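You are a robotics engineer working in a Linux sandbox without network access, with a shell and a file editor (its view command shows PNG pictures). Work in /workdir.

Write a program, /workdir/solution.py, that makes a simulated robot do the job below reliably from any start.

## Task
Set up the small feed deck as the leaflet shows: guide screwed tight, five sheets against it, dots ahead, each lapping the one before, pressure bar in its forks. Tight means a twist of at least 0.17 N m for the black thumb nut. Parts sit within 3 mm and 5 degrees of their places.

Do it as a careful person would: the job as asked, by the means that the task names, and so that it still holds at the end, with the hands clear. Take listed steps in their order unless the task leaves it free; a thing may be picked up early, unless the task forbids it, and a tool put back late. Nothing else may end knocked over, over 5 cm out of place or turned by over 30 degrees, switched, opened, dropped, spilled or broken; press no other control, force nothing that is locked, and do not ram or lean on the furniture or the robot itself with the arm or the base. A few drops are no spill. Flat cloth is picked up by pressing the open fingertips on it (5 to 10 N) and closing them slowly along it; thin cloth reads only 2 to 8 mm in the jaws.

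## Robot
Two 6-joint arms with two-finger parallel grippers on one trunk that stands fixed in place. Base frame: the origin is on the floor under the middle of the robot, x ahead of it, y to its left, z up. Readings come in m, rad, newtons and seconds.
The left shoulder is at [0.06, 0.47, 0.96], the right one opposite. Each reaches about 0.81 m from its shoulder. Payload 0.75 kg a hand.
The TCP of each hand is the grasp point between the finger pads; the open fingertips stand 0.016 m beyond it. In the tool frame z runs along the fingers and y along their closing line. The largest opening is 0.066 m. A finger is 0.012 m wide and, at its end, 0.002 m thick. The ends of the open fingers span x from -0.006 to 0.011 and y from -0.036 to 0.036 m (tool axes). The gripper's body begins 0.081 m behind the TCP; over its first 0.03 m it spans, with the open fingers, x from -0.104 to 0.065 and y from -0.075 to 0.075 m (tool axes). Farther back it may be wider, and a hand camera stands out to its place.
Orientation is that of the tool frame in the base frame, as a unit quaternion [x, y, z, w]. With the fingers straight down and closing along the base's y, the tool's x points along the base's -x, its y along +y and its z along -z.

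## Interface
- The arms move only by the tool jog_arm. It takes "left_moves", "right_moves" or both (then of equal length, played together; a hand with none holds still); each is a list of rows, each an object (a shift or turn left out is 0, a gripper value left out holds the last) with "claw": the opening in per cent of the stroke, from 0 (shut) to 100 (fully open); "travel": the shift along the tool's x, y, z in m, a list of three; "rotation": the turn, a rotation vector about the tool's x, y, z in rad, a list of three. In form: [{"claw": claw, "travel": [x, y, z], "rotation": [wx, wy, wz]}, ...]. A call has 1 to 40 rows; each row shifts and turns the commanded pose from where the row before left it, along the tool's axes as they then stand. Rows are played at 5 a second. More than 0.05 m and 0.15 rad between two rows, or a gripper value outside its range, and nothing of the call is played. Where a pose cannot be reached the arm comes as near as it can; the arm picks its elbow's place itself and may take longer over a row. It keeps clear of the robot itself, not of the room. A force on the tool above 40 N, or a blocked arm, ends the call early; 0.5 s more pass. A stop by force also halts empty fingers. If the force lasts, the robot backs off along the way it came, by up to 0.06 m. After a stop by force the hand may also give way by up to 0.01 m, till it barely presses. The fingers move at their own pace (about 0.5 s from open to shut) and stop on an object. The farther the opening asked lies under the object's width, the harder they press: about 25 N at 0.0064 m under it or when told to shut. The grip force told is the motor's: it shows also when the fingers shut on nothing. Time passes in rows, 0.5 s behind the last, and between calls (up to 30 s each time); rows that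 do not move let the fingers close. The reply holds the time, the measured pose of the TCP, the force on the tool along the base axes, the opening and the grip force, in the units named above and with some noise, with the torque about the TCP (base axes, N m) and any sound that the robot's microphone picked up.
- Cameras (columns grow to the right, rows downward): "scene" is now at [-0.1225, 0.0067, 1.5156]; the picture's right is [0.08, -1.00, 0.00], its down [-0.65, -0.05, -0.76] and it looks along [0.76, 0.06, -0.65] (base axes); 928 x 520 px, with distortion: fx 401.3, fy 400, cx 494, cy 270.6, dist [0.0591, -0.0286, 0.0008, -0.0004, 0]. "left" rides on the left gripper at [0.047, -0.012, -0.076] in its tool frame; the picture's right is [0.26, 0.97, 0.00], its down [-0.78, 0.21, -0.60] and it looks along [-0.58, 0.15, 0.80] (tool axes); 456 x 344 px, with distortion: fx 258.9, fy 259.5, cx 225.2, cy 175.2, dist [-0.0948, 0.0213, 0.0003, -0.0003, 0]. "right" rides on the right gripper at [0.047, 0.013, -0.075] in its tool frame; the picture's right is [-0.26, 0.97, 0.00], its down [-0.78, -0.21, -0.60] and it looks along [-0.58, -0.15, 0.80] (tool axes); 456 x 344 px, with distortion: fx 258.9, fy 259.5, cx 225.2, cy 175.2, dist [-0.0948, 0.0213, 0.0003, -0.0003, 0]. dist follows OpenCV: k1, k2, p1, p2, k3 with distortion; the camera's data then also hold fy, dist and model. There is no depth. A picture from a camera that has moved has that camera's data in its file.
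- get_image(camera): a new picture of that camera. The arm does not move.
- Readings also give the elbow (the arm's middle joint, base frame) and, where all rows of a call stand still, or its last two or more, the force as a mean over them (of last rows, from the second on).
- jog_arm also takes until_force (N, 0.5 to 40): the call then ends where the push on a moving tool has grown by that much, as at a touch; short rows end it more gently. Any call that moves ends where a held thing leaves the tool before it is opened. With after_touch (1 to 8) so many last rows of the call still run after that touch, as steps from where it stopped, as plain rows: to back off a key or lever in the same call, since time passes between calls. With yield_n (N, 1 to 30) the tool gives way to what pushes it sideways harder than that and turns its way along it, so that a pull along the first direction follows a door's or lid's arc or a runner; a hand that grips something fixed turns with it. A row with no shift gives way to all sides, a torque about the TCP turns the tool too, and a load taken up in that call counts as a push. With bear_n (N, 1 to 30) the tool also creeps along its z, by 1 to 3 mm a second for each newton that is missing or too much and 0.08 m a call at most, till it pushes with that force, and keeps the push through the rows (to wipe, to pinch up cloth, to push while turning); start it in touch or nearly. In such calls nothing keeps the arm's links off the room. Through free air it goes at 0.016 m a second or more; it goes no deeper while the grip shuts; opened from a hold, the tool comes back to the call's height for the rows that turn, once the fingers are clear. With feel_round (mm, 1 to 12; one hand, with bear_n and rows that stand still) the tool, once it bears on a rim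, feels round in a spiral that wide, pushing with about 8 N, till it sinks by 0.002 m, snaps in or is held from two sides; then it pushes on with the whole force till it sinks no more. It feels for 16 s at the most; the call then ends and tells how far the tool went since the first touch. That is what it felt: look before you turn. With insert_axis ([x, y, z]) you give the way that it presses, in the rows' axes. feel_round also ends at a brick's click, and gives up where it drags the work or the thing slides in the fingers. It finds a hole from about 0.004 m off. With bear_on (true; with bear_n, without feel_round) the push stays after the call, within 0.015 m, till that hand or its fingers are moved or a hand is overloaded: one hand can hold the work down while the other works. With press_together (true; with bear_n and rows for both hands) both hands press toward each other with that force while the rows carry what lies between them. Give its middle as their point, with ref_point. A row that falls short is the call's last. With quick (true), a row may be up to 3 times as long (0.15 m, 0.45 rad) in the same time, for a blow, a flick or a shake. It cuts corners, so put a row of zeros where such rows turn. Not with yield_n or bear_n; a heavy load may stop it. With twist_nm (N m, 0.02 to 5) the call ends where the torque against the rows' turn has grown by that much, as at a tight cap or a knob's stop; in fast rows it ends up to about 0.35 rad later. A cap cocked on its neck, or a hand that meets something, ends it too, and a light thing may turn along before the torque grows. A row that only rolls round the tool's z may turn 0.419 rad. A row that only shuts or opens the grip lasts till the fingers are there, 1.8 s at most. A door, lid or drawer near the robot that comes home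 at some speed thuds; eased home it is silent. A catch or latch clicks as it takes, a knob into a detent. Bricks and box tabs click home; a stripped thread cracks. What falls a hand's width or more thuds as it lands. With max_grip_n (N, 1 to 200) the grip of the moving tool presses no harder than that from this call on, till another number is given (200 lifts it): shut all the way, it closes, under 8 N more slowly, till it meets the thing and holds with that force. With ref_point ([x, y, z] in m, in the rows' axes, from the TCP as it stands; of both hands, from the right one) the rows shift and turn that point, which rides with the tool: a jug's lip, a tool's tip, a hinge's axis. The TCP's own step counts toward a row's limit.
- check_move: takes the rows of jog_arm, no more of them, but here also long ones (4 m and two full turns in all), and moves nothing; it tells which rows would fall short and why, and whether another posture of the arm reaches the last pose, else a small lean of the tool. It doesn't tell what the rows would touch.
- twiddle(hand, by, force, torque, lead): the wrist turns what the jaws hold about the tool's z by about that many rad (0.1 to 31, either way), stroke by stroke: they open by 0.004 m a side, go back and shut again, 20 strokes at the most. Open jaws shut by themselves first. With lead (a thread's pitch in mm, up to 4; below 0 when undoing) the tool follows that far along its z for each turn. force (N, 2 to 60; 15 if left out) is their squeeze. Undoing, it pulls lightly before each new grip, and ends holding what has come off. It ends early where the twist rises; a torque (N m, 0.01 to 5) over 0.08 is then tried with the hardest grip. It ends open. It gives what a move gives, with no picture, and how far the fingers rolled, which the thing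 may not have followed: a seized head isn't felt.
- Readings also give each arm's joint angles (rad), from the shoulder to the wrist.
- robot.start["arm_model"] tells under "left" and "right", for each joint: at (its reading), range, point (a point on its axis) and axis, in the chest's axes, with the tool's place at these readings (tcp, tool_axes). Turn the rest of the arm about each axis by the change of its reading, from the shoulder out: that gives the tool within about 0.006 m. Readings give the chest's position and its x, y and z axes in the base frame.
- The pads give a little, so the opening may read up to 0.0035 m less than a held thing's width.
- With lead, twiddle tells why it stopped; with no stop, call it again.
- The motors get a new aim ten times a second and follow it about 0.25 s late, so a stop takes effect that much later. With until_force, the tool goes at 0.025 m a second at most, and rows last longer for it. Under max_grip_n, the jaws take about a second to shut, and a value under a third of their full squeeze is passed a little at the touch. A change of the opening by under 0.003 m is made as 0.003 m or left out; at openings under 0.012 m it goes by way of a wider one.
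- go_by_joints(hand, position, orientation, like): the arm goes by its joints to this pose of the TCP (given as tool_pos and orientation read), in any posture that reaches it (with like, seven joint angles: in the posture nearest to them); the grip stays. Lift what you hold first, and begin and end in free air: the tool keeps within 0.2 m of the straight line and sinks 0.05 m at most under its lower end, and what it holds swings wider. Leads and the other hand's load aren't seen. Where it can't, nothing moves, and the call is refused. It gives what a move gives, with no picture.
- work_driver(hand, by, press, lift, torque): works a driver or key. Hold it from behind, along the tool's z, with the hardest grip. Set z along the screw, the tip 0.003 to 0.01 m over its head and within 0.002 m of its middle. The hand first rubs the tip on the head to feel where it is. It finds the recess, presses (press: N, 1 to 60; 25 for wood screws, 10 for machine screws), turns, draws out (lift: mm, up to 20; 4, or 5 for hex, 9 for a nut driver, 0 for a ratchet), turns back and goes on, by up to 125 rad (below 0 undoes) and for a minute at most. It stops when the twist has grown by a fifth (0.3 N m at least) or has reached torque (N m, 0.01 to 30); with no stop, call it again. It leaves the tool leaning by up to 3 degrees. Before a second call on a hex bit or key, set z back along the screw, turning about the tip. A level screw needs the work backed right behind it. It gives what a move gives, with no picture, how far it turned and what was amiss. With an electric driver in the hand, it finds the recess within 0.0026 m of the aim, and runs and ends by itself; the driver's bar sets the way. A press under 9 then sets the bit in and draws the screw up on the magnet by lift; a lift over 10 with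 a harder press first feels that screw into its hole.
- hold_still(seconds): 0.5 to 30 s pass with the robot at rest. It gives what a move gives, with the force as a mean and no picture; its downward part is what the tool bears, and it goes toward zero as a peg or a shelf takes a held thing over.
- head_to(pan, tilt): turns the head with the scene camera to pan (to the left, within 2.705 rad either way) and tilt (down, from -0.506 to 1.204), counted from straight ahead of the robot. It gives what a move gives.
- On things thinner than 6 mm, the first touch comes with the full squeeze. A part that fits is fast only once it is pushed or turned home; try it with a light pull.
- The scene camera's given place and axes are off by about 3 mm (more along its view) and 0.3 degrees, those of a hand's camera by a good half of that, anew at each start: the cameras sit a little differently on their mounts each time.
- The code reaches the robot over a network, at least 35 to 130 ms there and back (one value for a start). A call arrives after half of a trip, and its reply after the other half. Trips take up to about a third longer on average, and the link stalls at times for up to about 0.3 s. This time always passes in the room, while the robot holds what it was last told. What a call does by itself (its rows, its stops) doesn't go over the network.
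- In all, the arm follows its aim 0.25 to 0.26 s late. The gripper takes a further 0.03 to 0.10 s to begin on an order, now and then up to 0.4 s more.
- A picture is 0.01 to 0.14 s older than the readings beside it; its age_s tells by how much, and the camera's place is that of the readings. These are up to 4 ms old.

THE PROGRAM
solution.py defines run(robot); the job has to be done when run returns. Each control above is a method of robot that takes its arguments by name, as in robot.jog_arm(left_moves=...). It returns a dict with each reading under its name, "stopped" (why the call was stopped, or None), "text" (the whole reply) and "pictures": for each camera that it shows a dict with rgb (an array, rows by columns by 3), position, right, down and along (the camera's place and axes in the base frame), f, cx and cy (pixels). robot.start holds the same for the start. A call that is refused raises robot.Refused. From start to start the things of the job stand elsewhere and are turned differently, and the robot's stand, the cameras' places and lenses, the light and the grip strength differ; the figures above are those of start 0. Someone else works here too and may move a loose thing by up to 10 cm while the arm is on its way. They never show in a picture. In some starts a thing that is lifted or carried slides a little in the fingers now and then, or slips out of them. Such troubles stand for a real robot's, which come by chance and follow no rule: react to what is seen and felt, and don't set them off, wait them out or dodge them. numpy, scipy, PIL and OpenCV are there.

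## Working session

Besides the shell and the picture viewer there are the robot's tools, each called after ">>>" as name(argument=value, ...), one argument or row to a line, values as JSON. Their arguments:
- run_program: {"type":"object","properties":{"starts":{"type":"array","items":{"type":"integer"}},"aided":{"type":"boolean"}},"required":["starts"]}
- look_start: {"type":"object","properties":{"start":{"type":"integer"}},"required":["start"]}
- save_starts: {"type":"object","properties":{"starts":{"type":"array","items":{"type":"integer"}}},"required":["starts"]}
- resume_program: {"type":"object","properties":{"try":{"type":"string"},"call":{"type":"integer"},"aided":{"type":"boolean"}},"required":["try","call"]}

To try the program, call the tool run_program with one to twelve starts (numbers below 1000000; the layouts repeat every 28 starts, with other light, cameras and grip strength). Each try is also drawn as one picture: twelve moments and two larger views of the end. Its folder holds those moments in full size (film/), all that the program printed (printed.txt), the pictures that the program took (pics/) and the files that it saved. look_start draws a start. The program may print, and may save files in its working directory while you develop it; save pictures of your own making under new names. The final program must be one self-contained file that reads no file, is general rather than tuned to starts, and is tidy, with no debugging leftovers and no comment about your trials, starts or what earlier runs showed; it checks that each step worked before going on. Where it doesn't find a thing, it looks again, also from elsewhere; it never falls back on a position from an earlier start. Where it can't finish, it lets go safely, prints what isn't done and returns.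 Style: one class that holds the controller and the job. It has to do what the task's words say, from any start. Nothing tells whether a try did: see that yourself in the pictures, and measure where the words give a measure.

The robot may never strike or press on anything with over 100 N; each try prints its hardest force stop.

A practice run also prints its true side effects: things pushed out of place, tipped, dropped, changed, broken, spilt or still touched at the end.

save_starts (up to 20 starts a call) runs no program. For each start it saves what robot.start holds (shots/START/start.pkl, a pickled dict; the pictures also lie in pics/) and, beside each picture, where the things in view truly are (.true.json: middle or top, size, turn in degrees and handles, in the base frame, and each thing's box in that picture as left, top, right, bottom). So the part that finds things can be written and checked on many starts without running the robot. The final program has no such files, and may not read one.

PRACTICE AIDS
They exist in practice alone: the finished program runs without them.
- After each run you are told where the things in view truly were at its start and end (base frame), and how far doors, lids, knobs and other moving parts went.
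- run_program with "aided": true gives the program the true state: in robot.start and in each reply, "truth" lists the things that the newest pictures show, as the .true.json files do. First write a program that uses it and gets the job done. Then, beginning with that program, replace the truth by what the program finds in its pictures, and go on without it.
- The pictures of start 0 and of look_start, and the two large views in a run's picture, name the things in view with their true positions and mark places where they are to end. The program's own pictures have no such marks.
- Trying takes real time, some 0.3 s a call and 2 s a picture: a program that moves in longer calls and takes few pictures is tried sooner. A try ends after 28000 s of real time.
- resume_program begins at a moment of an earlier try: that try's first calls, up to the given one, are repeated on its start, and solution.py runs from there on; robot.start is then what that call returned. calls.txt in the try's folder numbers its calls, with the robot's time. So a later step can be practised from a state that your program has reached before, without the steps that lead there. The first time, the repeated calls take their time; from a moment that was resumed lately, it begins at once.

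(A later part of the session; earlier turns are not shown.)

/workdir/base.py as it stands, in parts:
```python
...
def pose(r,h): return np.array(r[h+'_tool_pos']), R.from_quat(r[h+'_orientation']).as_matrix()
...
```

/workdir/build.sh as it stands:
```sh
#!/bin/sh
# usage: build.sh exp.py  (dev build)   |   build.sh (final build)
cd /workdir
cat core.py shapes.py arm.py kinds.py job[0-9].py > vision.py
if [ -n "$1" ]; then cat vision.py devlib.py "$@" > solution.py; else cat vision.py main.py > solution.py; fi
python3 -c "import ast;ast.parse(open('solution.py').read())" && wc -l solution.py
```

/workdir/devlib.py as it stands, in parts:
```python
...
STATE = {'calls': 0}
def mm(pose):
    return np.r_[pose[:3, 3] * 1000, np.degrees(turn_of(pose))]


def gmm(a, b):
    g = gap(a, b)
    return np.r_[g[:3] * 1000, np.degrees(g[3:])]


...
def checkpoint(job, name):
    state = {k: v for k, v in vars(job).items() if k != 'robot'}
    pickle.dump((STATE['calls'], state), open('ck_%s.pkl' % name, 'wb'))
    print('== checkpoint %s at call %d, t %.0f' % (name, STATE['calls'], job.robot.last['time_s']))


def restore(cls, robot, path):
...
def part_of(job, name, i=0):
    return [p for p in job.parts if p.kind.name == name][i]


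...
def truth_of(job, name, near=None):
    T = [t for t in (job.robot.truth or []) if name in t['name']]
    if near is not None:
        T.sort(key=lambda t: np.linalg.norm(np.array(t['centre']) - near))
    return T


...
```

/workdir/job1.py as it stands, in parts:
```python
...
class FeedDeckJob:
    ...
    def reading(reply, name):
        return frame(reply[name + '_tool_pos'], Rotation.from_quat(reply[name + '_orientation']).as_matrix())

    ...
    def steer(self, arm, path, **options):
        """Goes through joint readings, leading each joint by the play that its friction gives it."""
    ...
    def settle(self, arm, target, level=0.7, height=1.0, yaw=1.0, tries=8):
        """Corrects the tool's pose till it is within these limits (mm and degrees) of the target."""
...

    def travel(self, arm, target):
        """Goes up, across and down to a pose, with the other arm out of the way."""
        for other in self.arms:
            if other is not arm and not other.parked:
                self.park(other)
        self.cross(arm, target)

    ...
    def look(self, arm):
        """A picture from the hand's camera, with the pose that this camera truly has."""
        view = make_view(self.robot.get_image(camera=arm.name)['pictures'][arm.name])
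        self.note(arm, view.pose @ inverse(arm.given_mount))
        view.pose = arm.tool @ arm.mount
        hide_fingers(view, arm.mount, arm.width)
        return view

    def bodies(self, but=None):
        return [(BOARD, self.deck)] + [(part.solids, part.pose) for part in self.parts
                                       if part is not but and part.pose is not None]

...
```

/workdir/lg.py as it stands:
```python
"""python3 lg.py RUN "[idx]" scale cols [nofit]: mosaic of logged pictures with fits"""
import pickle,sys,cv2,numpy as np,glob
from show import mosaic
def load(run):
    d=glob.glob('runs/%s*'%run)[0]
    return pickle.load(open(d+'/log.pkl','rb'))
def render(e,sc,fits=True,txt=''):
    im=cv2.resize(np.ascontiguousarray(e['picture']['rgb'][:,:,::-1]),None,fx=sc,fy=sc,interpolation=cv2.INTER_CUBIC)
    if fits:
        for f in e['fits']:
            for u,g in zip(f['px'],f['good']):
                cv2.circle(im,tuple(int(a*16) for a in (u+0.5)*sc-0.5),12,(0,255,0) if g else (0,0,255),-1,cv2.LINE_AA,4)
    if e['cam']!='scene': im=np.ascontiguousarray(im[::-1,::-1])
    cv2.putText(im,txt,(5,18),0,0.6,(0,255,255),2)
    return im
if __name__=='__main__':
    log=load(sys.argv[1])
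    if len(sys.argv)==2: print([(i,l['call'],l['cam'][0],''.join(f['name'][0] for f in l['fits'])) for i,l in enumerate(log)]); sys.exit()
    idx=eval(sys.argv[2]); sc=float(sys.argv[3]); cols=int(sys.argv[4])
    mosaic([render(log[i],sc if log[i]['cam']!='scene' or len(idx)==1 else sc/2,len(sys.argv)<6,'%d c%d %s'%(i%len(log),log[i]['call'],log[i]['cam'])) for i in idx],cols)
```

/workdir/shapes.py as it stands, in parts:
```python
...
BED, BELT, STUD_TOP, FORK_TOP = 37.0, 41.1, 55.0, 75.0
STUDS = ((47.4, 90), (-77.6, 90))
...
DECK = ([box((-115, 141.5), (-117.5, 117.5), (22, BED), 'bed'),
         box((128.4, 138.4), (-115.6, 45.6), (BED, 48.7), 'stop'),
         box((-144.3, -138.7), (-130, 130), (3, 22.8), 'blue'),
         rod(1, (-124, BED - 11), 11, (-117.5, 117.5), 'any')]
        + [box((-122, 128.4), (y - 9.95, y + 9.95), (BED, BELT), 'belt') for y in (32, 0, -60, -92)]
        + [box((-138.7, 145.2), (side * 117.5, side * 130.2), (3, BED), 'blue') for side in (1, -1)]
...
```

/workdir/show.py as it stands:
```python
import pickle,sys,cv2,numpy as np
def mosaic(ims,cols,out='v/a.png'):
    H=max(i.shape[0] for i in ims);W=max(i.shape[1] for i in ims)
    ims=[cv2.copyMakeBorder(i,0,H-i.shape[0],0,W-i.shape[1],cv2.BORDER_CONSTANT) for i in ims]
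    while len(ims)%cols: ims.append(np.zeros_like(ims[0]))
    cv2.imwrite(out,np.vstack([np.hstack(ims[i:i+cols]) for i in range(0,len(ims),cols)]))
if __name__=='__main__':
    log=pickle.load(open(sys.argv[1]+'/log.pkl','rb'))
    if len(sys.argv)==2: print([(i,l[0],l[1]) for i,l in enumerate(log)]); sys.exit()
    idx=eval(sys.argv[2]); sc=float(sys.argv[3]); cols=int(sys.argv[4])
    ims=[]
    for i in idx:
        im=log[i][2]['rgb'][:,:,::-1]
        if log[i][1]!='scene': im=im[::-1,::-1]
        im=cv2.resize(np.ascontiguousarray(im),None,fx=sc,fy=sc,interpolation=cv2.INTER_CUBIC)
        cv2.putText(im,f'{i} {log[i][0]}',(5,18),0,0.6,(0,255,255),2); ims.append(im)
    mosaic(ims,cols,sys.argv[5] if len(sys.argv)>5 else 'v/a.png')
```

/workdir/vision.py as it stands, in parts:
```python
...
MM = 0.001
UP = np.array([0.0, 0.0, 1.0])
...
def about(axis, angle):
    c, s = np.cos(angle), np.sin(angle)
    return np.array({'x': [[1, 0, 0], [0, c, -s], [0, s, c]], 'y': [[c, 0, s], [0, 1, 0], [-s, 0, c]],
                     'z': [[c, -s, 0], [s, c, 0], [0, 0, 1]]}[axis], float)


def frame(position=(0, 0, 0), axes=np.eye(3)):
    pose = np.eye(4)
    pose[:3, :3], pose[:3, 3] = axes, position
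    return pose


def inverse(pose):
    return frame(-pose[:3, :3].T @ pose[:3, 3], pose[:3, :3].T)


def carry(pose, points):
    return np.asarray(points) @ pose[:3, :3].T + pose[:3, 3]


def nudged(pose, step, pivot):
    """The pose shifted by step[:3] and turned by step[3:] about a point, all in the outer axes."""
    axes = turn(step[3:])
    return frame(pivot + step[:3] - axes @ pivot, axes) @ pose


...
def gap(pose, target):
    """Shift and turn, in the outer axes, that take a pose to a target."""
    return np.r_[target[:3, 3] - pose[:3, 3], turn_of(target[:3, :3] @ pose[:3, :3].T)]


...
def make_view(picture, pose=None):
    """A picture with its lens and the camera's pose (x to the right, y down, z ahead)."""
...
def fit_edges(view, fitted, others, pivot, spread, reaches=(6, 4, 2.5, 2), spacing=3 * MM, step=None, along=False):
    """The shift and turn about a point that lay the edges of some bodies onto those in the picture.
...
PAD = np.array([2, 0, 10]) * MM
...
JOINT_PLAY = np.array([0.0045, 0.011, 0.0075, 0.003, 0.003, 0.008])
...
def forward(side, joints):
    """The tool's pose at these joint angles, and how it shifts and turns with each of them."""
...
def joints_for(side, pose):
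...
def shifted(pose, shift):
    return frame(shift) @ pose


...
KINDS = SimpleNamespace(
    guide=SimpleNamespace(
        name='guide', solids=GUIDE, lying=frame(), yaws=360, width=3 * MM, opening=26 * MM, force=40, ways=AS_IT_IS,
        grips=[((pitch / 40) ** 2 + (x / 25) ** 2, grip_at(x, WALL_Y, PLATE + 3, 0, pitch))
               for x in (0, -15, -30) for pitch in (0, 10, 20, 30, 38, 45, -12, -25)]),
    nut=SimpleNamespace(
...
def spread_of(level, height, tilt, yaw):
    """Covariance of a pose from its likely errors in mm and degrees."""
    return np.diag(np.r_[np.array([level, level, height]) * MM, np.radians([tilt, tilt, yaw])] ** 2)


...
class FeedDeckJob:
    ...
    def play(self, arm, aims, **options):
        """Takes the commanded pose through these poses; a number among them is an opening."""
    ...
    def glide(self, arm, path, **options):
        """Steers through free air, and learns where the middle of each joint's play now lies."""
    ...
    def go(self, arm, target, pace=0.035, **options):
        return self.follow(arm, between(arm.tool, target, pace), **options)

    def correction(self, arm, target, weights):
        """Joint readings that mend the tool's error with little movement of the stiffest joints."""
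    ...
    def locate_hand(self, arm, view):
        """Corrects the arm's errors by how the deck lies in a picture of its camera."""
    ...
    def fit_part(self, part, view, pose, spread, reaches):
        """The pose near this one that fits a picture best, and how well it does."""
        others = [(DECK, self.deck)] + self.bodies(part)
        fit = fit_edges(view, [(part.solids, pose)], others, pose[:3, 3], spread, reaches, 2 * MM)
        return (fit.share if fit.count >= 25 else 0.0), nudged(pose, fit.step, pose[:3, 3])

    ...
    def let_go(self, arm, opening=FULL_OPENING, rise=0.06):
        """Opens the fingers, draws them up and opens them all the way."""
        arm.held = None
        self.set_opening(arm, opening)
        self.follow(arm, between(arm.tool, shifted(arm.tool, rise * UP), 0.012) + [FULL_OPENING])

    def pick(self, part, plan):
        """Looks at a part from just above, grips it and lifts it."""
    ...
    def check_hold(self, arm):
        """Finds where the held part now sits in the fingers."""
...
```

View /workdir/v/a.png

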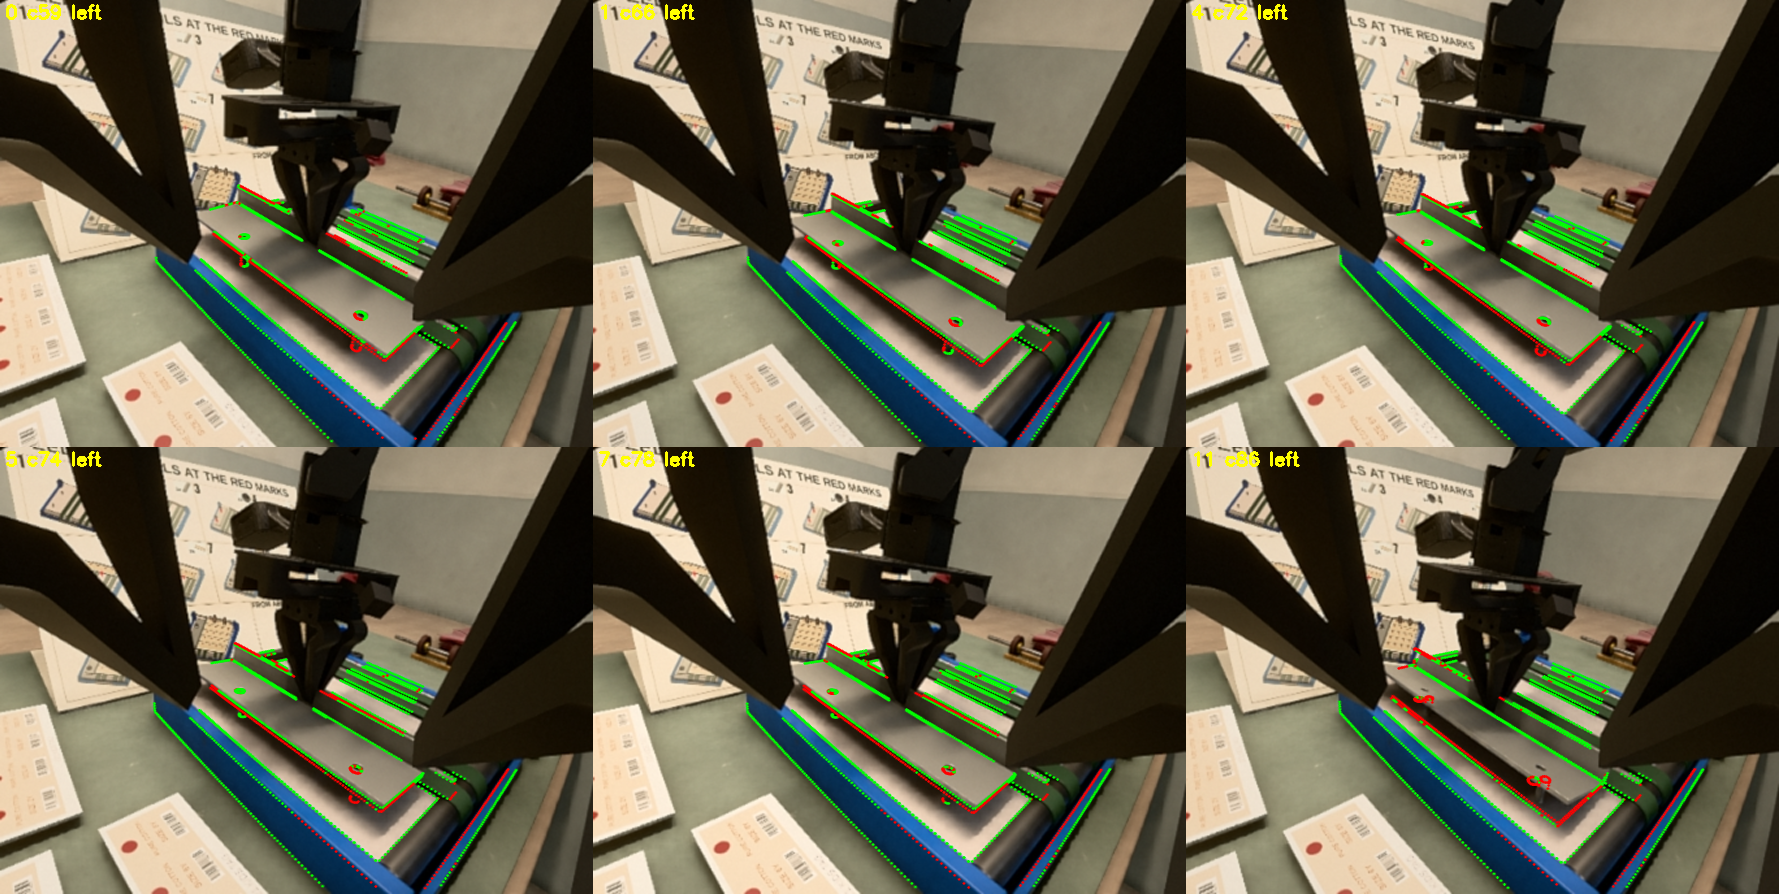

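```bash
cd /workdir && cat > e6.py <<'EOF'


def dev_run(robot):
    job = restore(FeedDeckJob, robot, '/workdir/runs/019_start10/ck_over.pkl')
    STATE['verbose'] = False
    guide = part_of(job, 'guide')
    place = job.deck @ frame(np.array([2.4, 78.5, BED]) * MM)
    other, arm = job.arms
    np.set_printoptions(precision=1)
    base = place @ arm.grip
    weights = 0.7 * MM / np.r_[np.array([0.5, 0.5, 1.0]) * MM, np.radians([1.2, 1.2, 0.4])]
    for rep in range(2):
        job.go(arm, shifted(base, 0.05 * UP), 0.01)
        job.go(arm, shifted(base, 0.044 * UP), 0.01)
        print('start', gmm(shifted(base, 0.044 * UP), arm.tool))
        for h in range(42, 22, -2):
            target = shifted(base, h * MM * UP)
            j0 = joints_for(arm.side, arm.read)
            a0 = joints_for(arm.side, arm.aim)
            want = job.correction(arm, target, weights)
            if rep == 0:
                job.glide(arm, [want])
            else:
                step = want - j0
                step[[0, 2]] = 0
                slopes = forward(arm.side, j0)[1] * weights[:, None]
                use = [1, 3, 4, 5]
                step[use] = np.linalg.lstsq(slopes[:, use], gap(arm.tool, target) * weights, rcond=None)[0]
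                if h == 42:
                    way = np.array([0, 1, 0, 0, -1, 0.])
                    aim = j0 + arm.lead + way * JOINT_PLAY + step
                else:
                    aim = a0 + step
                job.play(arm, [forward(arm.side, aim)[0]])
            j1 = joints_for(arm.side, arm.read)
            print(h, 'want', 1000 * (want - j0 if rep == 0 else step), 'got', 1000 * (j1 - j0), 'off', 1000 * (joints_for(arm.side, arm.aim) - j1), 'err', gmm(target, arm.tool))
EOF
./build.sh e6.py
```

```text
1155 solution.py
```

>>> resume_program(
  try="runs/019_start10",
  call=57,
  aided=true,
)

```text
start 10: the program ran to its end; ended at 130 s after 24 calls; force stops 0; side effects: fd guide is still touched; picture: runs/021_start10/film.png
truly, at the start (base frame, m): small feed deck middle [0.377, -0.1, 0.774], turned -90.0 degrees; aluminium guide middle [0.372, -0.295, 0.746], turned -90.0 degrees; small tag sheet middle [0.312, 0.09, 0.746], turned 2.0 degrees; small tag sheet middle [0.312, 0.174, 0.746], turned -1.0 degrees; small tag sheet middle [0.312, 0.258, 0.746], turned 1.0 degrees; small tag sheet middle [0.492, 0.148, 0.746], turned -2.0 degrees; small tag sheet middle [0.492, 0.232, 0.746], turned 1.0 degrees; pressure bar middle [0.402, -0.449, 0.758], turned 0.0 degrees; black thumb nut middle [0.233, -0.258, 0.743], turned 98.0 degrees; black thumb nut middle [0.512, -0.304, 0.743], turned -109.0 degrees; feed deck board middle [0.482, -0.1, 0.742], turned -90.0 degrees
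truly, at the end (base frame, m): small feed deck middle [0.377, -0.1, 0.774], turned -90.0 degrees; aluminium guide middle [0.379, -0.022, 0.809], turned -90.0 degrees; small tag sheet middle [0.312, 0.09, 0.746], turned 2.0 degrees; small tag sheet middle [0.312, 0.174, 0.746], turned -1.0 degrees; small tag sheet middle [0.312, 0.258, 0.746], turned 1.0 degrees; small tag sheet middle [0.492, 0.148, 0.746], turned -2.0 degrees; small tag sheet middle [0.492, 0.232, 0.746], turned 1.0 degrees; pressure bar middle [0.402, -0.449, 0.758], turned 0.0 degrees; black thumb nut middle [0.233, -0.258, 0.743], turned 98.0 degrees; black thumb nut middle [0.512, -0.304, 0.743], turned -109.0 degrees; feed deck board middle [0.482, -0.1, 0.742], turned -90.0 degrees; feed deck leaflet middle [0.658, -0.1, 0.869], turned -90.0 degrees
4  0.2]
34 want [-0.   4.3  5.3 -0.  -5.9  0. ] got [ -0.6   0.7  11.    2.6 -14.8   0.4] off [-1.6  5.  10.4 -3.3 -5.3 -5.2] err [ 0.1  0.6  0.3  0.5 -0.4  0.1]
32 want [-0.   4.3 -0.  -0.  -0.   0. ] got [ 0.6  8.9  0.  -1.4  2.6  1. ] off [ -2.8  -0.4   4.    0.7 -11.5  -5.9] err [-1.  -0.7 -2.4 -0.  -0.   0.1]
30 want [-0.   1.5 -4.5 -0.  -0.   0. ] got [-0.4  2.  -6.7  0.9  0.4 -0.7] off [-1.7  0.9 -1.2 -1.5 -9.2 -4.1] err [ 0.1  0.6  0.4  0.2 -0.1  0.1]
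28 want [-0.   2.5  3.8 -0.  -4.8  0. ] got [-0.4  5.1 -2.   1.3 -4.7 -0.9] off [ -1.8  -1.2  18.9  -2.  -11.9  -4. ] err [ 0.6  1.3  0.2  0.3 -0.1  0.1]
26 want [-0.   2.3  3.5 -0.  -0.   0. ] got [-0.3  2.8  5.4  2.8  1.5 -1.3] off [ -1.9   0.2  15.9  -3.5 -10.5  -3.5] err [-1.1 -0.3 -0.8 -0.   0.3  0.1]
24 want [-0.   1.2  1.9 -3.3 -8.4  0. ] got [  0.6   1.    7.5  -1.9 -12.6   1. ] off [-2.8  0.9 11.1 -5.  -7.8 -5.9] err [-1.  -0.3 -1.4  0.1  0.1  0.1]
start [ 0.1 -0.2  1.1  0.2 -0.2  0.1]
42 want [ 0.   5.7  0.   1.  -3.6  1.5] got [ 0.2  2.1 -2.9 -0.4 -2.   0.3] off [-2.4  5.1  0.6 -2.6 -8.9 -3.6] err [ 0.7  0.7  2.8  0.3 -0.3  0.1]
40 want [ 0.   9.   0.   0.8 -0.5  1.7] got [-0.3  6.   2.4  3.  -8.7 -1.3] off [-2.   8.1 -1.8 -4.8 -0.7 -0.5] err [ 0.6  1.2  0.8  0.4 -0.1  0.1]
38 want [ 0.   5.4  0.  -1.5  3.1  2.9] got [-0.1 10.6 -1.2 -0.7  7.8  0.1] off [-1.9  2.9 -0.6 -5.6 -5.4  2.3] err [-0.8 -0.9 -2.4 -0.4  0.4  0.1]
36 want [ 0.  -0.9  0.  -0.1 -5.6  2.1] got [-0.1  0.5 -0.3 -0.  -0.3 -0.1] off [ -1.8   1.5  -0.3  -5.7 -10.7   4.6] err [-0.7 -0.9 -0.6 -0.4  0.4  0.1]
34 want [ 0.   2.5  0.   0.3 -7.5  2. ] got [ -0.3   2.1  -1.2  -2.6 -10.6   4.4] off [-1.4  1.9  0.8 -2.8 -7.6  2.2] err [ 1.2  0.4  0.6 -0.  -0.  -0.1]
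32 want [ 0.   4.9  0.   3.5  2.1 -2.4] got [ 0.7  4.5 -1.6  0.8  2.7  0.4] off [-2.1  2.3  2.4 -0.1 -8.2 -0.7] err [ 0.4  0.2  0.6 -0.2  0.2 -0.1]
30 want [ 0.   4.9  0.   0.9 -1.3 -1.8] got [ 0.2  3.1 -0.9  0.  -2.2  0.2] off [-2.3  4.1  3.2  0.8 -7.3 -2.6] err [ 0.5  0.5  1.2 -0.2  0.2 -0.1]
28 want [ 0.   6.1  0.   0.3 -0.6 -1.4] got [-0.4  6.5  3.9  2.5 -3.5  0.7] off [-1.9  3.7 -0.6 -1.4 -4.4 -4.7] err [-0.5 -0.4 -1.3 -0.5  0.5 -0.2]
26 want [ 0.   1.2  0.  -0.9 -4.1 -2.9] got [-0.6  4.2 -3.4  0.4  2.  -0.6] off [ -1.3   0.7   2.7  -2.6 -10.5  -6.9] err [-0.3 -0.5 -0.6 -0.6  0.6 -0.2]
24 want [ 0.   2.5  0.   0.3 -4.8 -3.4] got [ 0.7  2.2 -1.2 -0.6 -3.9 -7.2] off [ -2.    0.9   3.9  -1.8 -11.5  -3.1] err [-0.   0.3  0.5 -0.5  0.5  0.3]
calls 81 pictures 0 cpu 0 t 130
```

```bash
cd /workdir && cat >> job1.py <<'EOF'
EOF
python3 - <<'EOF'
s=open('/workdir/job1.py').read()
s=s.replace('''    def travel(self, arm, target):''','''    def stir(self, arm, radius, twist, turns=3):
        """Circles the tool level from the wrist, out to a radius and back, while it twists to and fro."""
        joints = joints_for(arm.side, arm.read)
        slopes = forward(arm.side, joints)[1][[0, 1, 5], 3:]
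        shares = np.linspace(0, 1, 9 * turns + 1)[1:]
        reach, angles = radius * np.sin(np.pi * shares) ** 0.7, 2 * np.pi * turns * shares
        steps = np.c_[reach * np.cos(angles), reach * np.sin(angles), twist * np.sin(1.67 * angles)]
        steps[-1] = 0
        self.steer(arm, [joints + np.r_[0, 0, 0, np.linalg.solve(slopes, step)] for step in steps])

    def travel(self, arm, target):''')
s=s.replace("reach, angles = radius * np.sin(np.pi * shares) ** 0.7,","reach, angles = radius * np.abs(np.sin(np.pi * shares)) ** 0.7,")
open('/workdir/job1.py','w').write(s)
EOF
cat > e7.py <<'EOF'


def own(job, arm, tag):
    part, view = arm.held, job.look(arm)
    axes = np.kron(np.eye(2), arm.tool[:3, :3])
    spread = axes @ np.diag(np.r_[np.array([0.1, 0.2, 0.2]) * MM, np.radians([5, 0.5, 0.3])] ** 2) @ axes.T
    pivot = carry(arm.tool, PAD)
    fit = fit_edges(view, [(part.solids, part.pose)], [(DECK, job.deck)] + job.bodies(part), pivot, spread, (14, 10, 7, 5, 3, 2, 2), 2 * MM)
    place = job.deck @ frame(np.array([2.4, 78.5, BED]) * MM)
    print(tag, 'believed', gmm(place, part.pose), 'own %.2f' % fit.share, np.degrees(fit.step[3:]), [(t['centre'], t['yaw'], t['tilt']) for t in truth_of(job, 'guide')], 'F', arm.force)


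def dev_run(robot):
    job = restore(FeedDeckJob, robot, '/workdir/runs/019_start10/ck_over.pkl')
    STATE['verbose'] = False
    guide = part_of(job, 'guide')
    place = job.deck @ frame(np.array([2.4, 78.5, BED]) * MM)
    other, arm = job.arms
    np.set_printoptions(precision=4)
    for i in range(4):
        r = robot.hold_still(seconds=0.5)
        v = make_view(robot.get_image(camera='right')['pictures']['right'])
        print(r['right_tool_pos'], r['right_orientation'], gmm(job.reading(r, 'right'), v.pose @ inverse(arm.given_mount)))
    np.set_printoptions(precision=1)
    base = place @ arm.grip
    for off in ((0, 0, 0), (2, 0, 0), (0, -2, 0), (-1.5, 1.5, 1)):
        aim = nudged(base, np.r_[off[0] * MM, off[1] * MM, 0, 0, 0, np.radians(off[2])], base[:3, 3])
        job.go(arm, shifted(aim, 0.028 * UP), 0.01)
        for h in (24, 21, 18, 16):
            job.settle(arm, shifted(aim, h * MM * UP), 0.8, 1.0, 0.4, tries=2)
        own(job, arm, 'down %s' % (off,))
        for k in range(3):
            job.stir(arm, 2.5 * MM, 0.012)
            own(job, arm, '  stirred')
            job.settle(arm, shifted(aim, (14 - k) * MM * UP), 1.5, 1.0, 0.8, tries=2)
        own(job, arm, '  end')
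EOF
./build.sh e7.py
```

```text
1165 solution.py
```

>>> resume_program(
  try="runs/019_start10",
  call=57,
  aided=true,
)

```text
start 10: the program ran to its end; ended at 230 s after 89 calls; force stops 0; side effects: fd guide is still touched; picture: runs/022_start10/film.png
truly, at the start (base frame, m): small feed deck middle [0.377, -0.1, 0.774], turned -90.0 degrees; aluminium guide middle [0.372, -0.295, 0.746], turned -90.0 degrees; small tag sheet middle [0.312, 0.09, 0.746], turned 2.0 degrees; small tag sheet middle [0.312, 0.174, 0.746], turned -1.0 degrees; small tag sheet middle [0.312, 0.258, 0.746], turned 1.0 degrees; small tag sheet middle [0.492, 0.148, 0.746], turned -2.0 degrees; small tag sheet middle [0.492, 0.232, 0.746], turned 1.0 degrees; pressure bar middle [0.402, -0.449, 0.758], turned 0.0 degrees; black thumb nut middle [0.233, -0.258, 0.743], turned 98.0 degrees; black thumb nut middle [0.512, -0.304, 0.743], turned -109.0 degrees; feed deck board middle [0.482, -0.1, 0.742], turned -90.0 degrees
truly, at the end (base frame, m): small feed deck middle [0.377, -0.1, 0.774], turned -90.0 degrees; aluminium guide middle [0.379, -0.021, 0.797], turned -90.0 degrees; small tag sheet middle [0.312, 0.09, 0.746], turned 2.0 degrees; small tag sheet middle [0.312, 0.174, 0.746], turned -1.0 degrees; small tag sheet middle [0.312, 0.258, 0.746], turned 1.0 degrees; small tag sheet middle [0.492, 0.148, 0.746], turned -2.0 degrees; small tag sheet middle [0.492, 0.232, 0.746], turned 1.0 degrees; pressure bar middle [0.402, -0.449, 0.758], turned 0.0 degrees; black thumb nut middle [0.233, -0.258, 0.743], turned 98.0 degrees; black thumb nut middle [0.512, -0.304, 0.743], turned -109.0 degrees; feed deck board middle [0.482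, -0.1, 0.742], turned -90.0 degrees; feed deck leaflet middle [0.658, -0.1, 0.869], turned -90.0 degrees
wn 0.58 [-0.6 -0.4 -1.1] [([0.38, -0.019, 0.802], -89.0, 2)] F [-0.5  0.5  0. ]
  stirred believed [-1.   0.9 12.1  0.2  0.2  0.5] own 0.64 [-2.4 -0.9 -0.7] [([0.378, -0.021, 0.797], -90.0, 3)] F [-3.3 -4.7 -1.2]
  stirred believed [-1.1 -0.1  9.5  0.3  0.2  0.5] own 0.61 [-2.5 -1.  -0.8] [([0.378, -0.022, 0.795], -90.0, 2)] F [ 0.7  1.1 -3.2]
  end believed [-1.  -0.1 11.9  0.   0.1  0.2] own 0.61 [-2.5 -0.9 -0.7] [([0.378, -0.022, 0.797], -90.0, 3)] F [ 1.3  1.9 -6.4]
down (2, 0, 0) believed [ 3.4  1.3 16.7  0.4 -0.6  0.1] own 0.70 [-1.1 -0.5 -1. ] [([0.382, -0.02, 0.803], -90.0, 1)] F [-2.7 -3.5  3.5]
  stirred believed [ 1.4  1.8 17.2  0.2 -0.4  0.3] own 0.61 [-2.  -0.5 -1. ] [([0.38, -0.02, 0.803], -90.0, 2)] F [-0.9 -0.5  0.8]
  stirred believed [ 0.9  1.  12.9  0.  -0.3  0.2] own 0.68 [-2.2 -0.5 -0.9] [([0.38, -0.02, 0.798], -90.0, 3)] F [-4.5 -4.1 -1. ]
  stirred believed [ 0.2  0.1 10.  -0.5 -0.2  0.2] own 0.68 [-2.1 -0.6 -0.8] [([0.379, -0.021, 0.795], -90.0, 3)] F [-3.9 -4.8  0.1]
  end believed [ 1.   0.8 10.9 -0.3 -0.2  0.2] own 0.68 [-2.2 -0.6 -0.8] [([0.38, -0.021, 0.796], -90.0, 3)] F [-5.1 -4.3 -1.7]
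down (0, -2, 0) believed [ 0.3 -2.8 16.6  0.1 -0.2  0.1] own 0.75 [ 2.2  0.4 -0.1] [([0.379, -0.024, 0.803], -90.0, 1)] F [-1.7 -1.9  2.7]
  stirred believed [-0.3 -0.6 17.1  0.6 -0.2  0.7] own 0.81 [ 0.5  0.8 -0.1] [([0.379, -0.022, 0.802], -89.0, 2)] F [1.8 2.9 0.6]
  stirred believed [-0.4 -0.1 13.7  0.4 -0.3  0.2] own 0.71 [-2.2 -0.4 -1. ] [([0.378, -0.022, 0.799], -90.0, 2)] F [-2.3 -2.2 -0.7]
  stirred believed [-0.4 -0.4 11.3  0.4 -0.   0.4] own 0.70 [-2.  -0.3 -1.1] [([0.379, -0.022, 0.796], -90.0, 2)] F [ 3.5  5.4 -0.7]
  end believed [-0.4 -0.3 12.3  0.2  0.   0.2] own 0.71 [-2.  -0.5 -1. ] [([0.379, -0.022, 0.797], -90.0, 3)] F [ 3.4  7.3 -0.3]
down (-1.5, 1.5, 1) believed [-0.7 -0.  14.5 -0.5  0.   1.1] own 0.68 [-2.  -0.1 -1.3] [([0.379, -0.021, 0.8], -90.0, 3)] F [-4.4 -7.8 -0.5]
  stirred believed [-0.4  0.7 14.7 -0.2 -0.   1.1] own 0.68 [-2.2 -0.  -1.3] [([0.379, -0.021, 0.8], -90.0, 3)] F [ 0.4 -0.3 -2.4]
  stirred believed [-0.8  1.  13.7  0.1  0.1  0.6] own 0.65 [-2.3 -0.1 -1.2] [([0.379, -0.021, 0.799], -90.0, 3)] F [ 0.2 -0.6 -2.4]
  stirred believed [-0.9  1.  11.9  0.4  0.1  0.7] own 0.67 [-2.3 -0.2 -1.1] [([0.379, -0.021, 0.797], -90.0, 3)] F [ 1.5  2.3 -2.7]
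  end believed [-1.   0.9 11.9  0.4  0.2  0.7] own 0.65 [-2.3 -0.2 -1.1] [([0.379, -0.021, 0.797], -90.0, 3)] F [ 1.5  2.3 -2.7]
calls 146 pictures 24 cpu 2 t 230
```

```bash
cd /workdir && cat runs/022*/printed.txt | head -14
```

```text
[0.3829, -0.0523, 0.8197] [0.006, 1.0, -0.015, -0.025] [ 0.3386 -0.0159 -0.2168  0.0267 -0.1093  0.1084]
[0.383, -0.0522, 0.8199] [0.006, 1.0, -0.015, -0.024] [ 0.3701  0.0121 -0.2045  0.0508 -0.0191  0.1016]
[0.3831, -0.0521, 0.82] [0.006, 1.0, -0.015, -0.024] [ 0.204  -0.0371 -0.1953  0.0832 -0.0424  0.1107]
[0.3836, -0.0519, 0.8198] [0.006, 1.0, -0.015, -0.024] [-0.1738 -0.2169  0.1133  0.1006 -0.0596  0.1063]
down (0, 0, 0) believed [ 0.2 -0.4 16.1  0.  -0.3  0.1] own 0.66 [-2.4 -1.  -0.7] [([0.379, -0.022, 0.802], -90.0, 3)] F [-3.6 -3.4  0.4]
  stirred believed [ 0.5  2.4 17.2  0.6 -0.5  0.8] own 0.58 [-0.6 -0.4 -1.1] [([0.38, -0.019, 0.802], -89.0, 2)] F [-0.5  0.5  0. ]
  stirred believed [-1.   0.9 12.1  0.2  0.2  0.5] own 0.64 [-2.4 -0.9 -0.7] [([0.378, -0.021, 0.797], -90.0, 3)] F [-3.3 -4.7 -1.2]
  stirred believed [-1.1 -0.1  9.5  0.3  0.2  0.5] own 0.61 [-2.5 -1.  -0.8] [([0.378, -0.022, 0.795], -90.0, 2)] F [ 0.7  1.1 -3.2]
  end believed [-1.  -0.1 11.9  0.   0.1  0.2] own 0.61 [-2.5 -0.9 -0.7] [([0.378, -0.022, 0.797], -90.0, 3)] F [ 1.3  1.9 -6.4]
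down (2, 0, 0) believed [ 3.4  1.3 16.7  0.4 -0.6  0.1] own 0.70 [-1.1 -0.5 -1. ] [([0.382, -0.02, 0.803], -90.0, 1)] F [-2.7 -3.5  3.5]
  stirred believed [ 1.4  1.8 17.2  0.2 -0.4  0.3] own 0.61 [-2.  -0.5 -1. ] [([0.38, -0.02, 0.803], -90.0, 2)] F [-0.9 -0.5  0.8]
  stirred believed [ 0.9  1.  12.9  0.  -0.3  0.2] own 0.68 [-2.2 -0.5 -0.9] [([0.38, -0.02, 0.798], -90.0, 3)] F [-4.5 -4.1 -1. ]
  stirred believed [ 0.2  0.1 10.  -0.5 -0.2  0.2] own 0.68 [-2.1 -0.6 -0.8] [([0.379, -0.021, 0.795], -90.0, 3)] F [-3.9 -4.8  0.1]
  end believed [ 1.   0.8 10.9 -0.3 -0.2  0.2] own 0.68 [-2.2 -0.6 -0.8] [([0.38, -0.021, 0.796], -90.0, 3)] F [-5.1 -4.3 -1.7]
```

```bash
cd /workdir
cat > job3.py <<'EOF'

    # ------------------------------------------------------------ the guide

    def on_deck(self, x, y, z, yaw=0.0):
        return self.deck @ frame(np.array([x, y, z]) * MM, about('z', np.radians(yaw)))

    def lower(self, arm, place, heights, level=0.8, yaw=0.4):
        """Takes the held part down through these heights (mm) over a place."""
        for height in heights:
            self.settle(arm, shifted(place @ arm.grip, height * MM * UP), level, 1.0, yaw, tries=2)

    def droop(self, arm):
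        """How far the held guide is rolled in the fingers, as the hand's camera sees it."""
        part, axes = arm.held, np.kron(np.eye(2), arm.tool[:3, :3])
        spread = axes @ np.diag(np.r_[np.full(3, 0.2 * MM), np.radians([5, 0.5, 0.3])] ** 2) @ axes.T
        fit = fit_edges(self.look(arm), [(part.solids, part.pose)], [(DECK, self.deck)], carry(arm.tool, PAD), spread,
                        (14, 10, 7, 5, 3, 2, 2), 2 * MM)
        return np.degrees(fit.step[3:] @ part.pose[:3, 0]) if fit.share > 0.4 else np.nan

    def hang_guide(self, arm, place):
        """Stirs the guide on the tops of the studs till both holes take them, and lowers it."""
        for shift in ((0, 0), (3, 0), (-3, 0), (0, 2), (0, -2)):
            aim = place @ frame(np.r_[shift, 0] * MM)
            self.go(arm, shifted(aim @ arm.grip, 0.029 * UP), 0.01)
            free = self.droop(arm)
            self.lower(arm, aim, (25, 22, 19, 16.5))
            for height in (15, 14, 12):
                self.stir(arm, 2.5 * MM, 0.012)
                self.lower(arm, aim, [height], 1.5, 0.8)
            if self.droop(arm) - free < 3:
                self.lower(arm, place, (9, 6, 3, 0.5, -0.5), 2.0, 1.0)
                self.let_go(arm, KINDS.guide.opening)
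                return True
        return False
EOF
cat > e8.py <<'EOF'


def tr(job, name, near=None):
    return [(t['centre'], t['yaw'], t['tilt']) for t in truth_of(job, name, near)[:1]]


def dev_run(robot):
    job = restore(FeedDeckJob, robot, '/workdir/runs/019_start10/ck_over.pkl')
    STATE['verbose'] = False
    guide = part_of(job, 'guide')
    place = job.on_deck(2.4, 78.5, BED)
    other, arm = job.arms
    print(job.hang_guide(arm, place))
    STATE['verbose'] = True
    view = job.look(arm)
    job.locate_hand(arm, view)
    share, guide.pose = job.fit_part(guide, view, place, spread_of(2, 2, 2, 1), (7, 5, 3, 2, 2))
    print(gmm(place, guide.pose), tr(job, 'guide'))
    guide.pose = place
    checkpoint(job, 'guide')
    nut = part_of(job, 'nut', 0)
    top = job.on_deck(*STUDS[1], STUD_TOP)
    plan = job.plan(nut, nut.pose, [(c, top @ w) for c, w in nut.kind.ways])
    print(plan.cost, plan.arm.name, mm(plan.grip), mm(plan.start), mm(plan.place))
    arm = plan.arm
    print('pick', job.pick(nut, plan), arm.width, robot.last[arm.name + '_gripper_force'], gmm(plan.grip, arm.grip))
    print('hold', job.check_hold(arm), gmm(plan.grip, arm.grip))
    job.travel(arm, shifted(plan.place @ arm.grip, 0.025 * UP))
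    print('hold', job.check_hold(arm), gmm(plan.grip, arm.grip))
    job.lower(arm, plan.place, (12, 8, 5))
    print('hold', job.check_hold(arm), gmm(plan.grip, arm.grip), gmm(plan.place, nut.pose), tr(job, 'nut', top[:3, 3]))
    job.place = plan.place
    checkpoint(job, 'nut')
EOF
./build.sh e8.py
```

```text
1196 solution.py
```

>>> resume_program(
  try="runs/019_start10",
  call=57,
  aided=true,
)

```text
start 10: the program ran to its end; ended at 163 s after 43 calls; force stops 0; side effects: fd nut0 is still touched; picture: runs/023_start10/film.png
truly, at the start (base frame, m): small feed deck middle [0.377, -0.1, 0.774], turned -90.0 degrees; aluminium guide middle [0.372, -0.295, 0.746], turned -90.0 degrees; small tag sheet middle [0.312, 0.09, 0.746], turned 2.0 degrees; small tag sheet middle [0.312, 0.174, 0.746], turned -1.0 degrees; small tag sheet middle [0.312, 0.258, 0.746], turned 1.0 degrees; small tag sheet middle [0.492, 0.148, 0.746], turned -2.0 degrees; small tag sheet middle [0.492, 0.232, 0.746], turned 1.0 degrees; pressure bar middle [0.402, -0.449, 0.758], turned 0.0 degrees; black thumb nut middle [0.233, -0.258, 0.743], turned 98.0 degrees; black thumb nut middle [0.512, -0.304, 0.743], turned -109.0 degrees; feed deck board middle [0.482, -0.1, 0.742], turned -90.0 degrees
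truly, at the end (base frame, m): small feed deck middle [0.377, -0.1, 0.774], turned -90.0 degrees; aluminium guide middle [0.379, -0.022, 0.782], turned -90.0 degrees; small tag sheet middle [0.312, 0.09, 0.746], turned 2.0 degrees; small tag sheet middle [0.312, 0.174, 0.746], turned -1.0 degrees; small tag sheet middle [0.312, 0.258, 0.746], turned 1.0 degrees; small tag sheet middle [0.492, 0.148, 0.746], turned -2.0 degrees; small tag sheet middle [0.492, 0.232, 0.746], turned 1.0 degrees; pressure bar middle [0.402, -0.449, 0.758], turned 0.0 degrees; black thumb nut middle [0.299, -0.006, 0.811], turned 53.0 degrees; black thumb nut middle [0.512, -0.304, 0.743], turned -109.0 degrees; feed deck board middle [0.482, -0.1, 0.742], turned -90.0 degrees; feed deck leaflet middle [0.658, -0.1, 0.869], turned -90.0 degrees
True
      pic 2 right fit DECK share 0.97 n 808 rms 0.31 step [ 0.07  0.11 -0.11  0.05 -0.02  0.02] sd [0.5  0.17 0.19 0.09 0.12 0.08]
      pic 2 right fit GUIDE share 0.57 n 138 rms 0.30 step [ 0.52 -0.62 -0.54  0.06  0.23 -0.27] sd [0.56 0.15 1.05 0.59 0.43 0.09]
[ 0.52 -0.62 -0.54  0.06  0.23 -0.27] [([0.379, -0.022, 0.782], -90.0, 0)]
== checkpoint guide at call 81, t 144
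0.38 right [   4.52    0.     19.75   -0.   -165.     -0.  ] [ 235.66 -256.27  736.35    0.13    0.1    44.98] [301.27  -7.98 791.48   0.     0.    -0.02]
      pic 3 right fit DECK share 0.74 n 449 rms 0.39 step [-0.21 -0.31  0.08  0.05  0.01 -0.04] sd [0.24 0.21 0.42 0.12 0.15 0.11]
      pic 3 right fit NUT share 0.84 n 89 rms 0.21 step [-2.97  0.38  2.86  0.02 -0.06 -0.  ] sd [0.22 0.18 0.66 0.69 0.68 3.  ]
      pic 4 right fit NUT share 0.44 n 51 rms 0.42 step [-0.1   0.05 -1.17  0.    0.04  0.  ] sd [0.15 0.08 0.36 0.29 0.29 0.7 ]
pick True 0.0239 17.8 [-1.02 -0.79 -0.    0.08 -0.16  0.03]
      pic 5 right fit DECK share 0.88 n 180 rms 0.38 step [-0.27 -0.26  0.35  0.09 -0.02  0.07] sd [0.27 0.21 0.45 0.15 0.17 0.12]
      pic 5 right fit NUT share 0.48 n 45 rms 0.42 step [ 2.22  0.24 -5.34 -1.82  1.58 -0.02] sd [0.11 0.11 0.42 0.98 0.57 1.  ]
hold True [-3.36  0.57  5.45  0.24 -2.57  0.05]
      pic 6 right fit DECK share 0.96 n 375 rms 0.27 step [-0.03 -0.34 -0.24  0.03 -0.03 -0.01] sd [0.28 0.16 0.24 0.11 0.13 0.06]
      pic 6 right fit NUT share 0.23 n 20 rms 0.24 step [-1.49  0.73  3.65  0.28 -2.7   0.07] sd [0.22 0.22 0.83 0.98 2.42 1.  ]
hold False [-3.36  0.57  5.45  0.24 -2.57  0.05]
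      pic 7 right fit DECK share 0.94 n 247 rms 0.27 step [ 0.13  0.1  -0.03  0.03 -0.02  0.03] sd [0.22 0.13 0.19 0.1  0.13 0.06]
      pic 7 right fit NUT share 0.27 n 25 rms 0.55 step [-0.93  0.04  2.09  0.46 -0.97 -0.01] sd [0.24 0.17 0.68 0.93 2.23 1.  ]
hold False [-3.36  0.57  5.45  0.24 -2.57  0.05] [ 0.72  3.19  9.23  0.69 -0.16  0.25] [([0.299, -0.006, 0.811], 53.0, 3)]
== checkpoint nut at call 100, t 163
calls 100 pictures 8 cpu 1 t 163
```

```bash
cd /workdir && cat runs/023*/printed.txt | head -8; python3 lg.py 023 "[2,3,4,5,6,7]" 1.3 3
```

```text
True
      pic 2 right fit DECK share 0.97 n 808 rms 0.31 step [ 0.07  0.11 -0.11  0.05 -0.02  0.02] sd [0.5  0.17 0.19 0.09 0.12 0.08]
      pic 2 right fit GUIDE share 0.57 n 138 rms 0.30 step [ 0.52 -0.62 -0.54  0.06  0.23 -0.27] sd [0.56 0.15 1.05 0.59 0.43 0.09]
[ 0.52 -0.62 -0.54  0.06  0.23 -0.27] [([0.379, -0.022, 0.782], -90.0, 0)]
== checkpoint guide at call 81, t 144
0.38 right [   4.52    0.     19.75   -0.   -165.     -0.  ] [ 235.66 -256.27  736.35    0.13    0.1    44.98] [301.27  -7.98 791.48   0.     0.    -0.02]
      pic 3 right fit DECK share 0.74 n 449 rms 0.39 step [-0.21 -0.31  0.08  0.05  0.01 -0.04] sd [0.24 0.21 0.42 0.12 0.15 0.11]
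      pic 3 right fit NUT share 0.84 n 89 rms 0.21 step [-2.97  0.38  2.86  0.02 -0.06 -0.  ] sd [0.22 0.18 0.66 0.69 0.68 3.  ]
```

View /workdir/v/a.png

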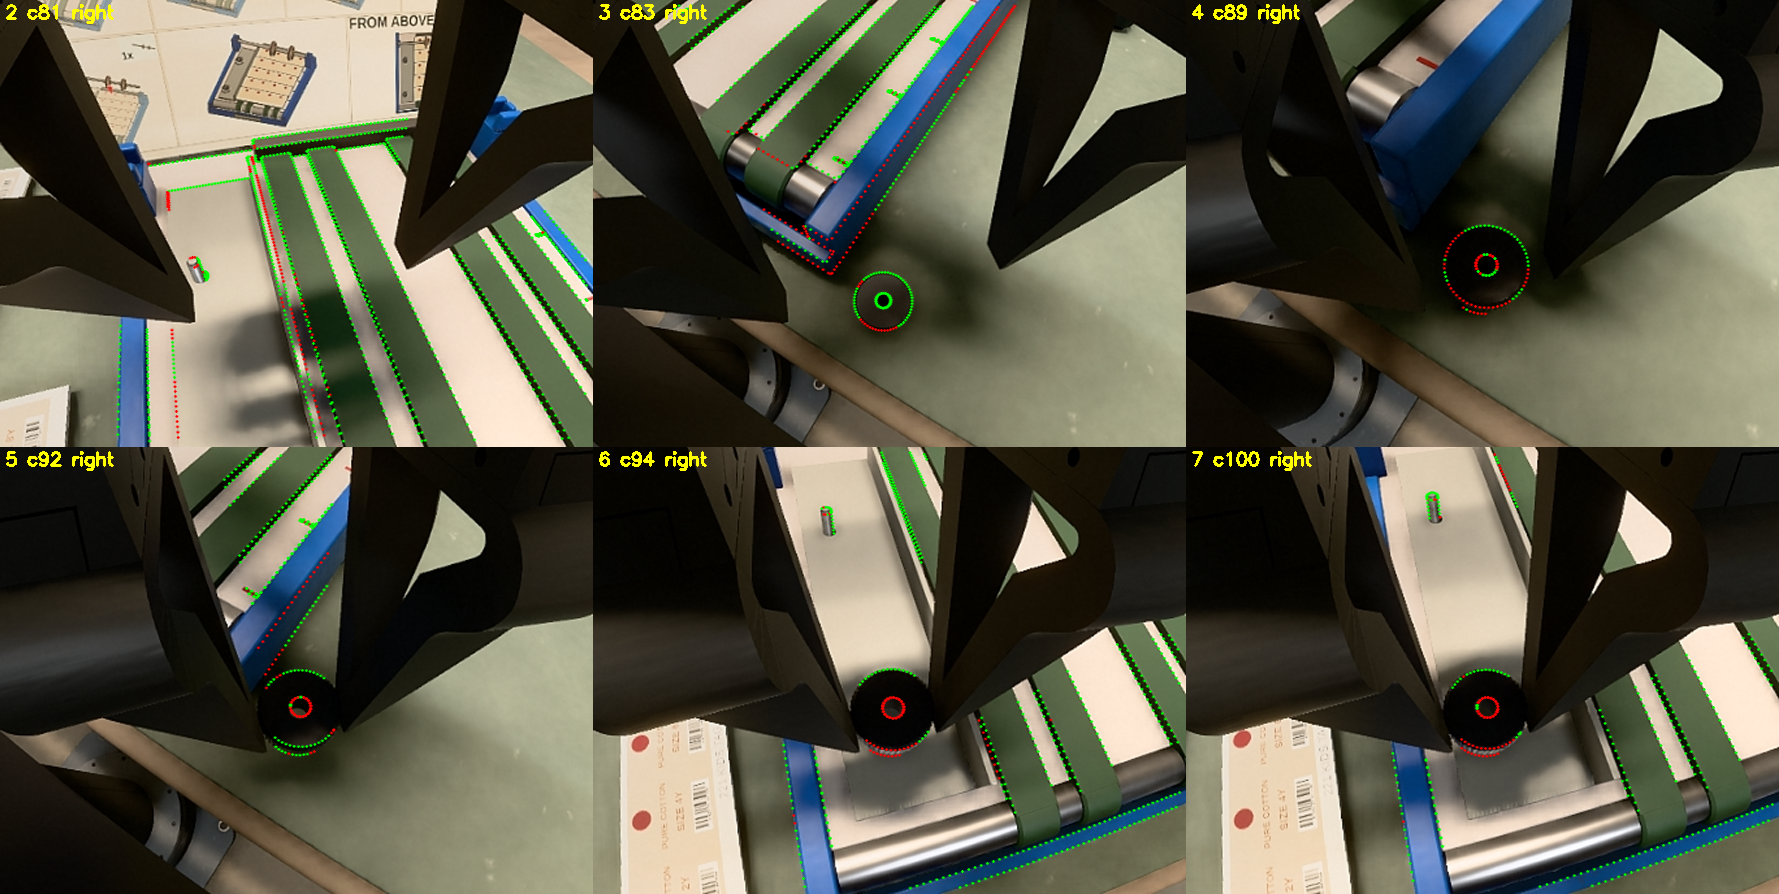

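```bash
cd /workdir && cat > zoom.py <<'EOF'
"""python3 zoom.py RUN "[idx]" x y half scale cols gamma : crops (upright coordinates)"""
import sys,cv2,numpy as np
from lg import load,render
from show import mosaic
log=load(sys.argv[1]); idx=eval(sys.argv[2]); x,y,h=map(int,sys.argv[3:6]); sc=float(sys.argv[6]); cols=int(sys.argv[7]); g=float(sys.argv[8])
ims=[]
for i in idx:
    e=dict(log[i]); e['picture']=dict(e['picture'],rgb=np.uint8(255*(e['picture']['rgb']/255.)**g))
    im=render(e,sc,len(sys.argv)>9)
    im=np.ascontiguousarray(im[max(0,int((y-h)*sc)):int((y+h)*sc),max(0,int((x-h)*sc)):int((x+h)*sc)])
    cv2.putText(im,str(i),(5,18),0,0.6,(0,255,255),2); ims.append(im)
mosaic(ims,cols)
EOF
python3 zoom.py 023 "[3,4,5,7]" 228 205 55 4 4 0.5
```

```text
(no output)
```

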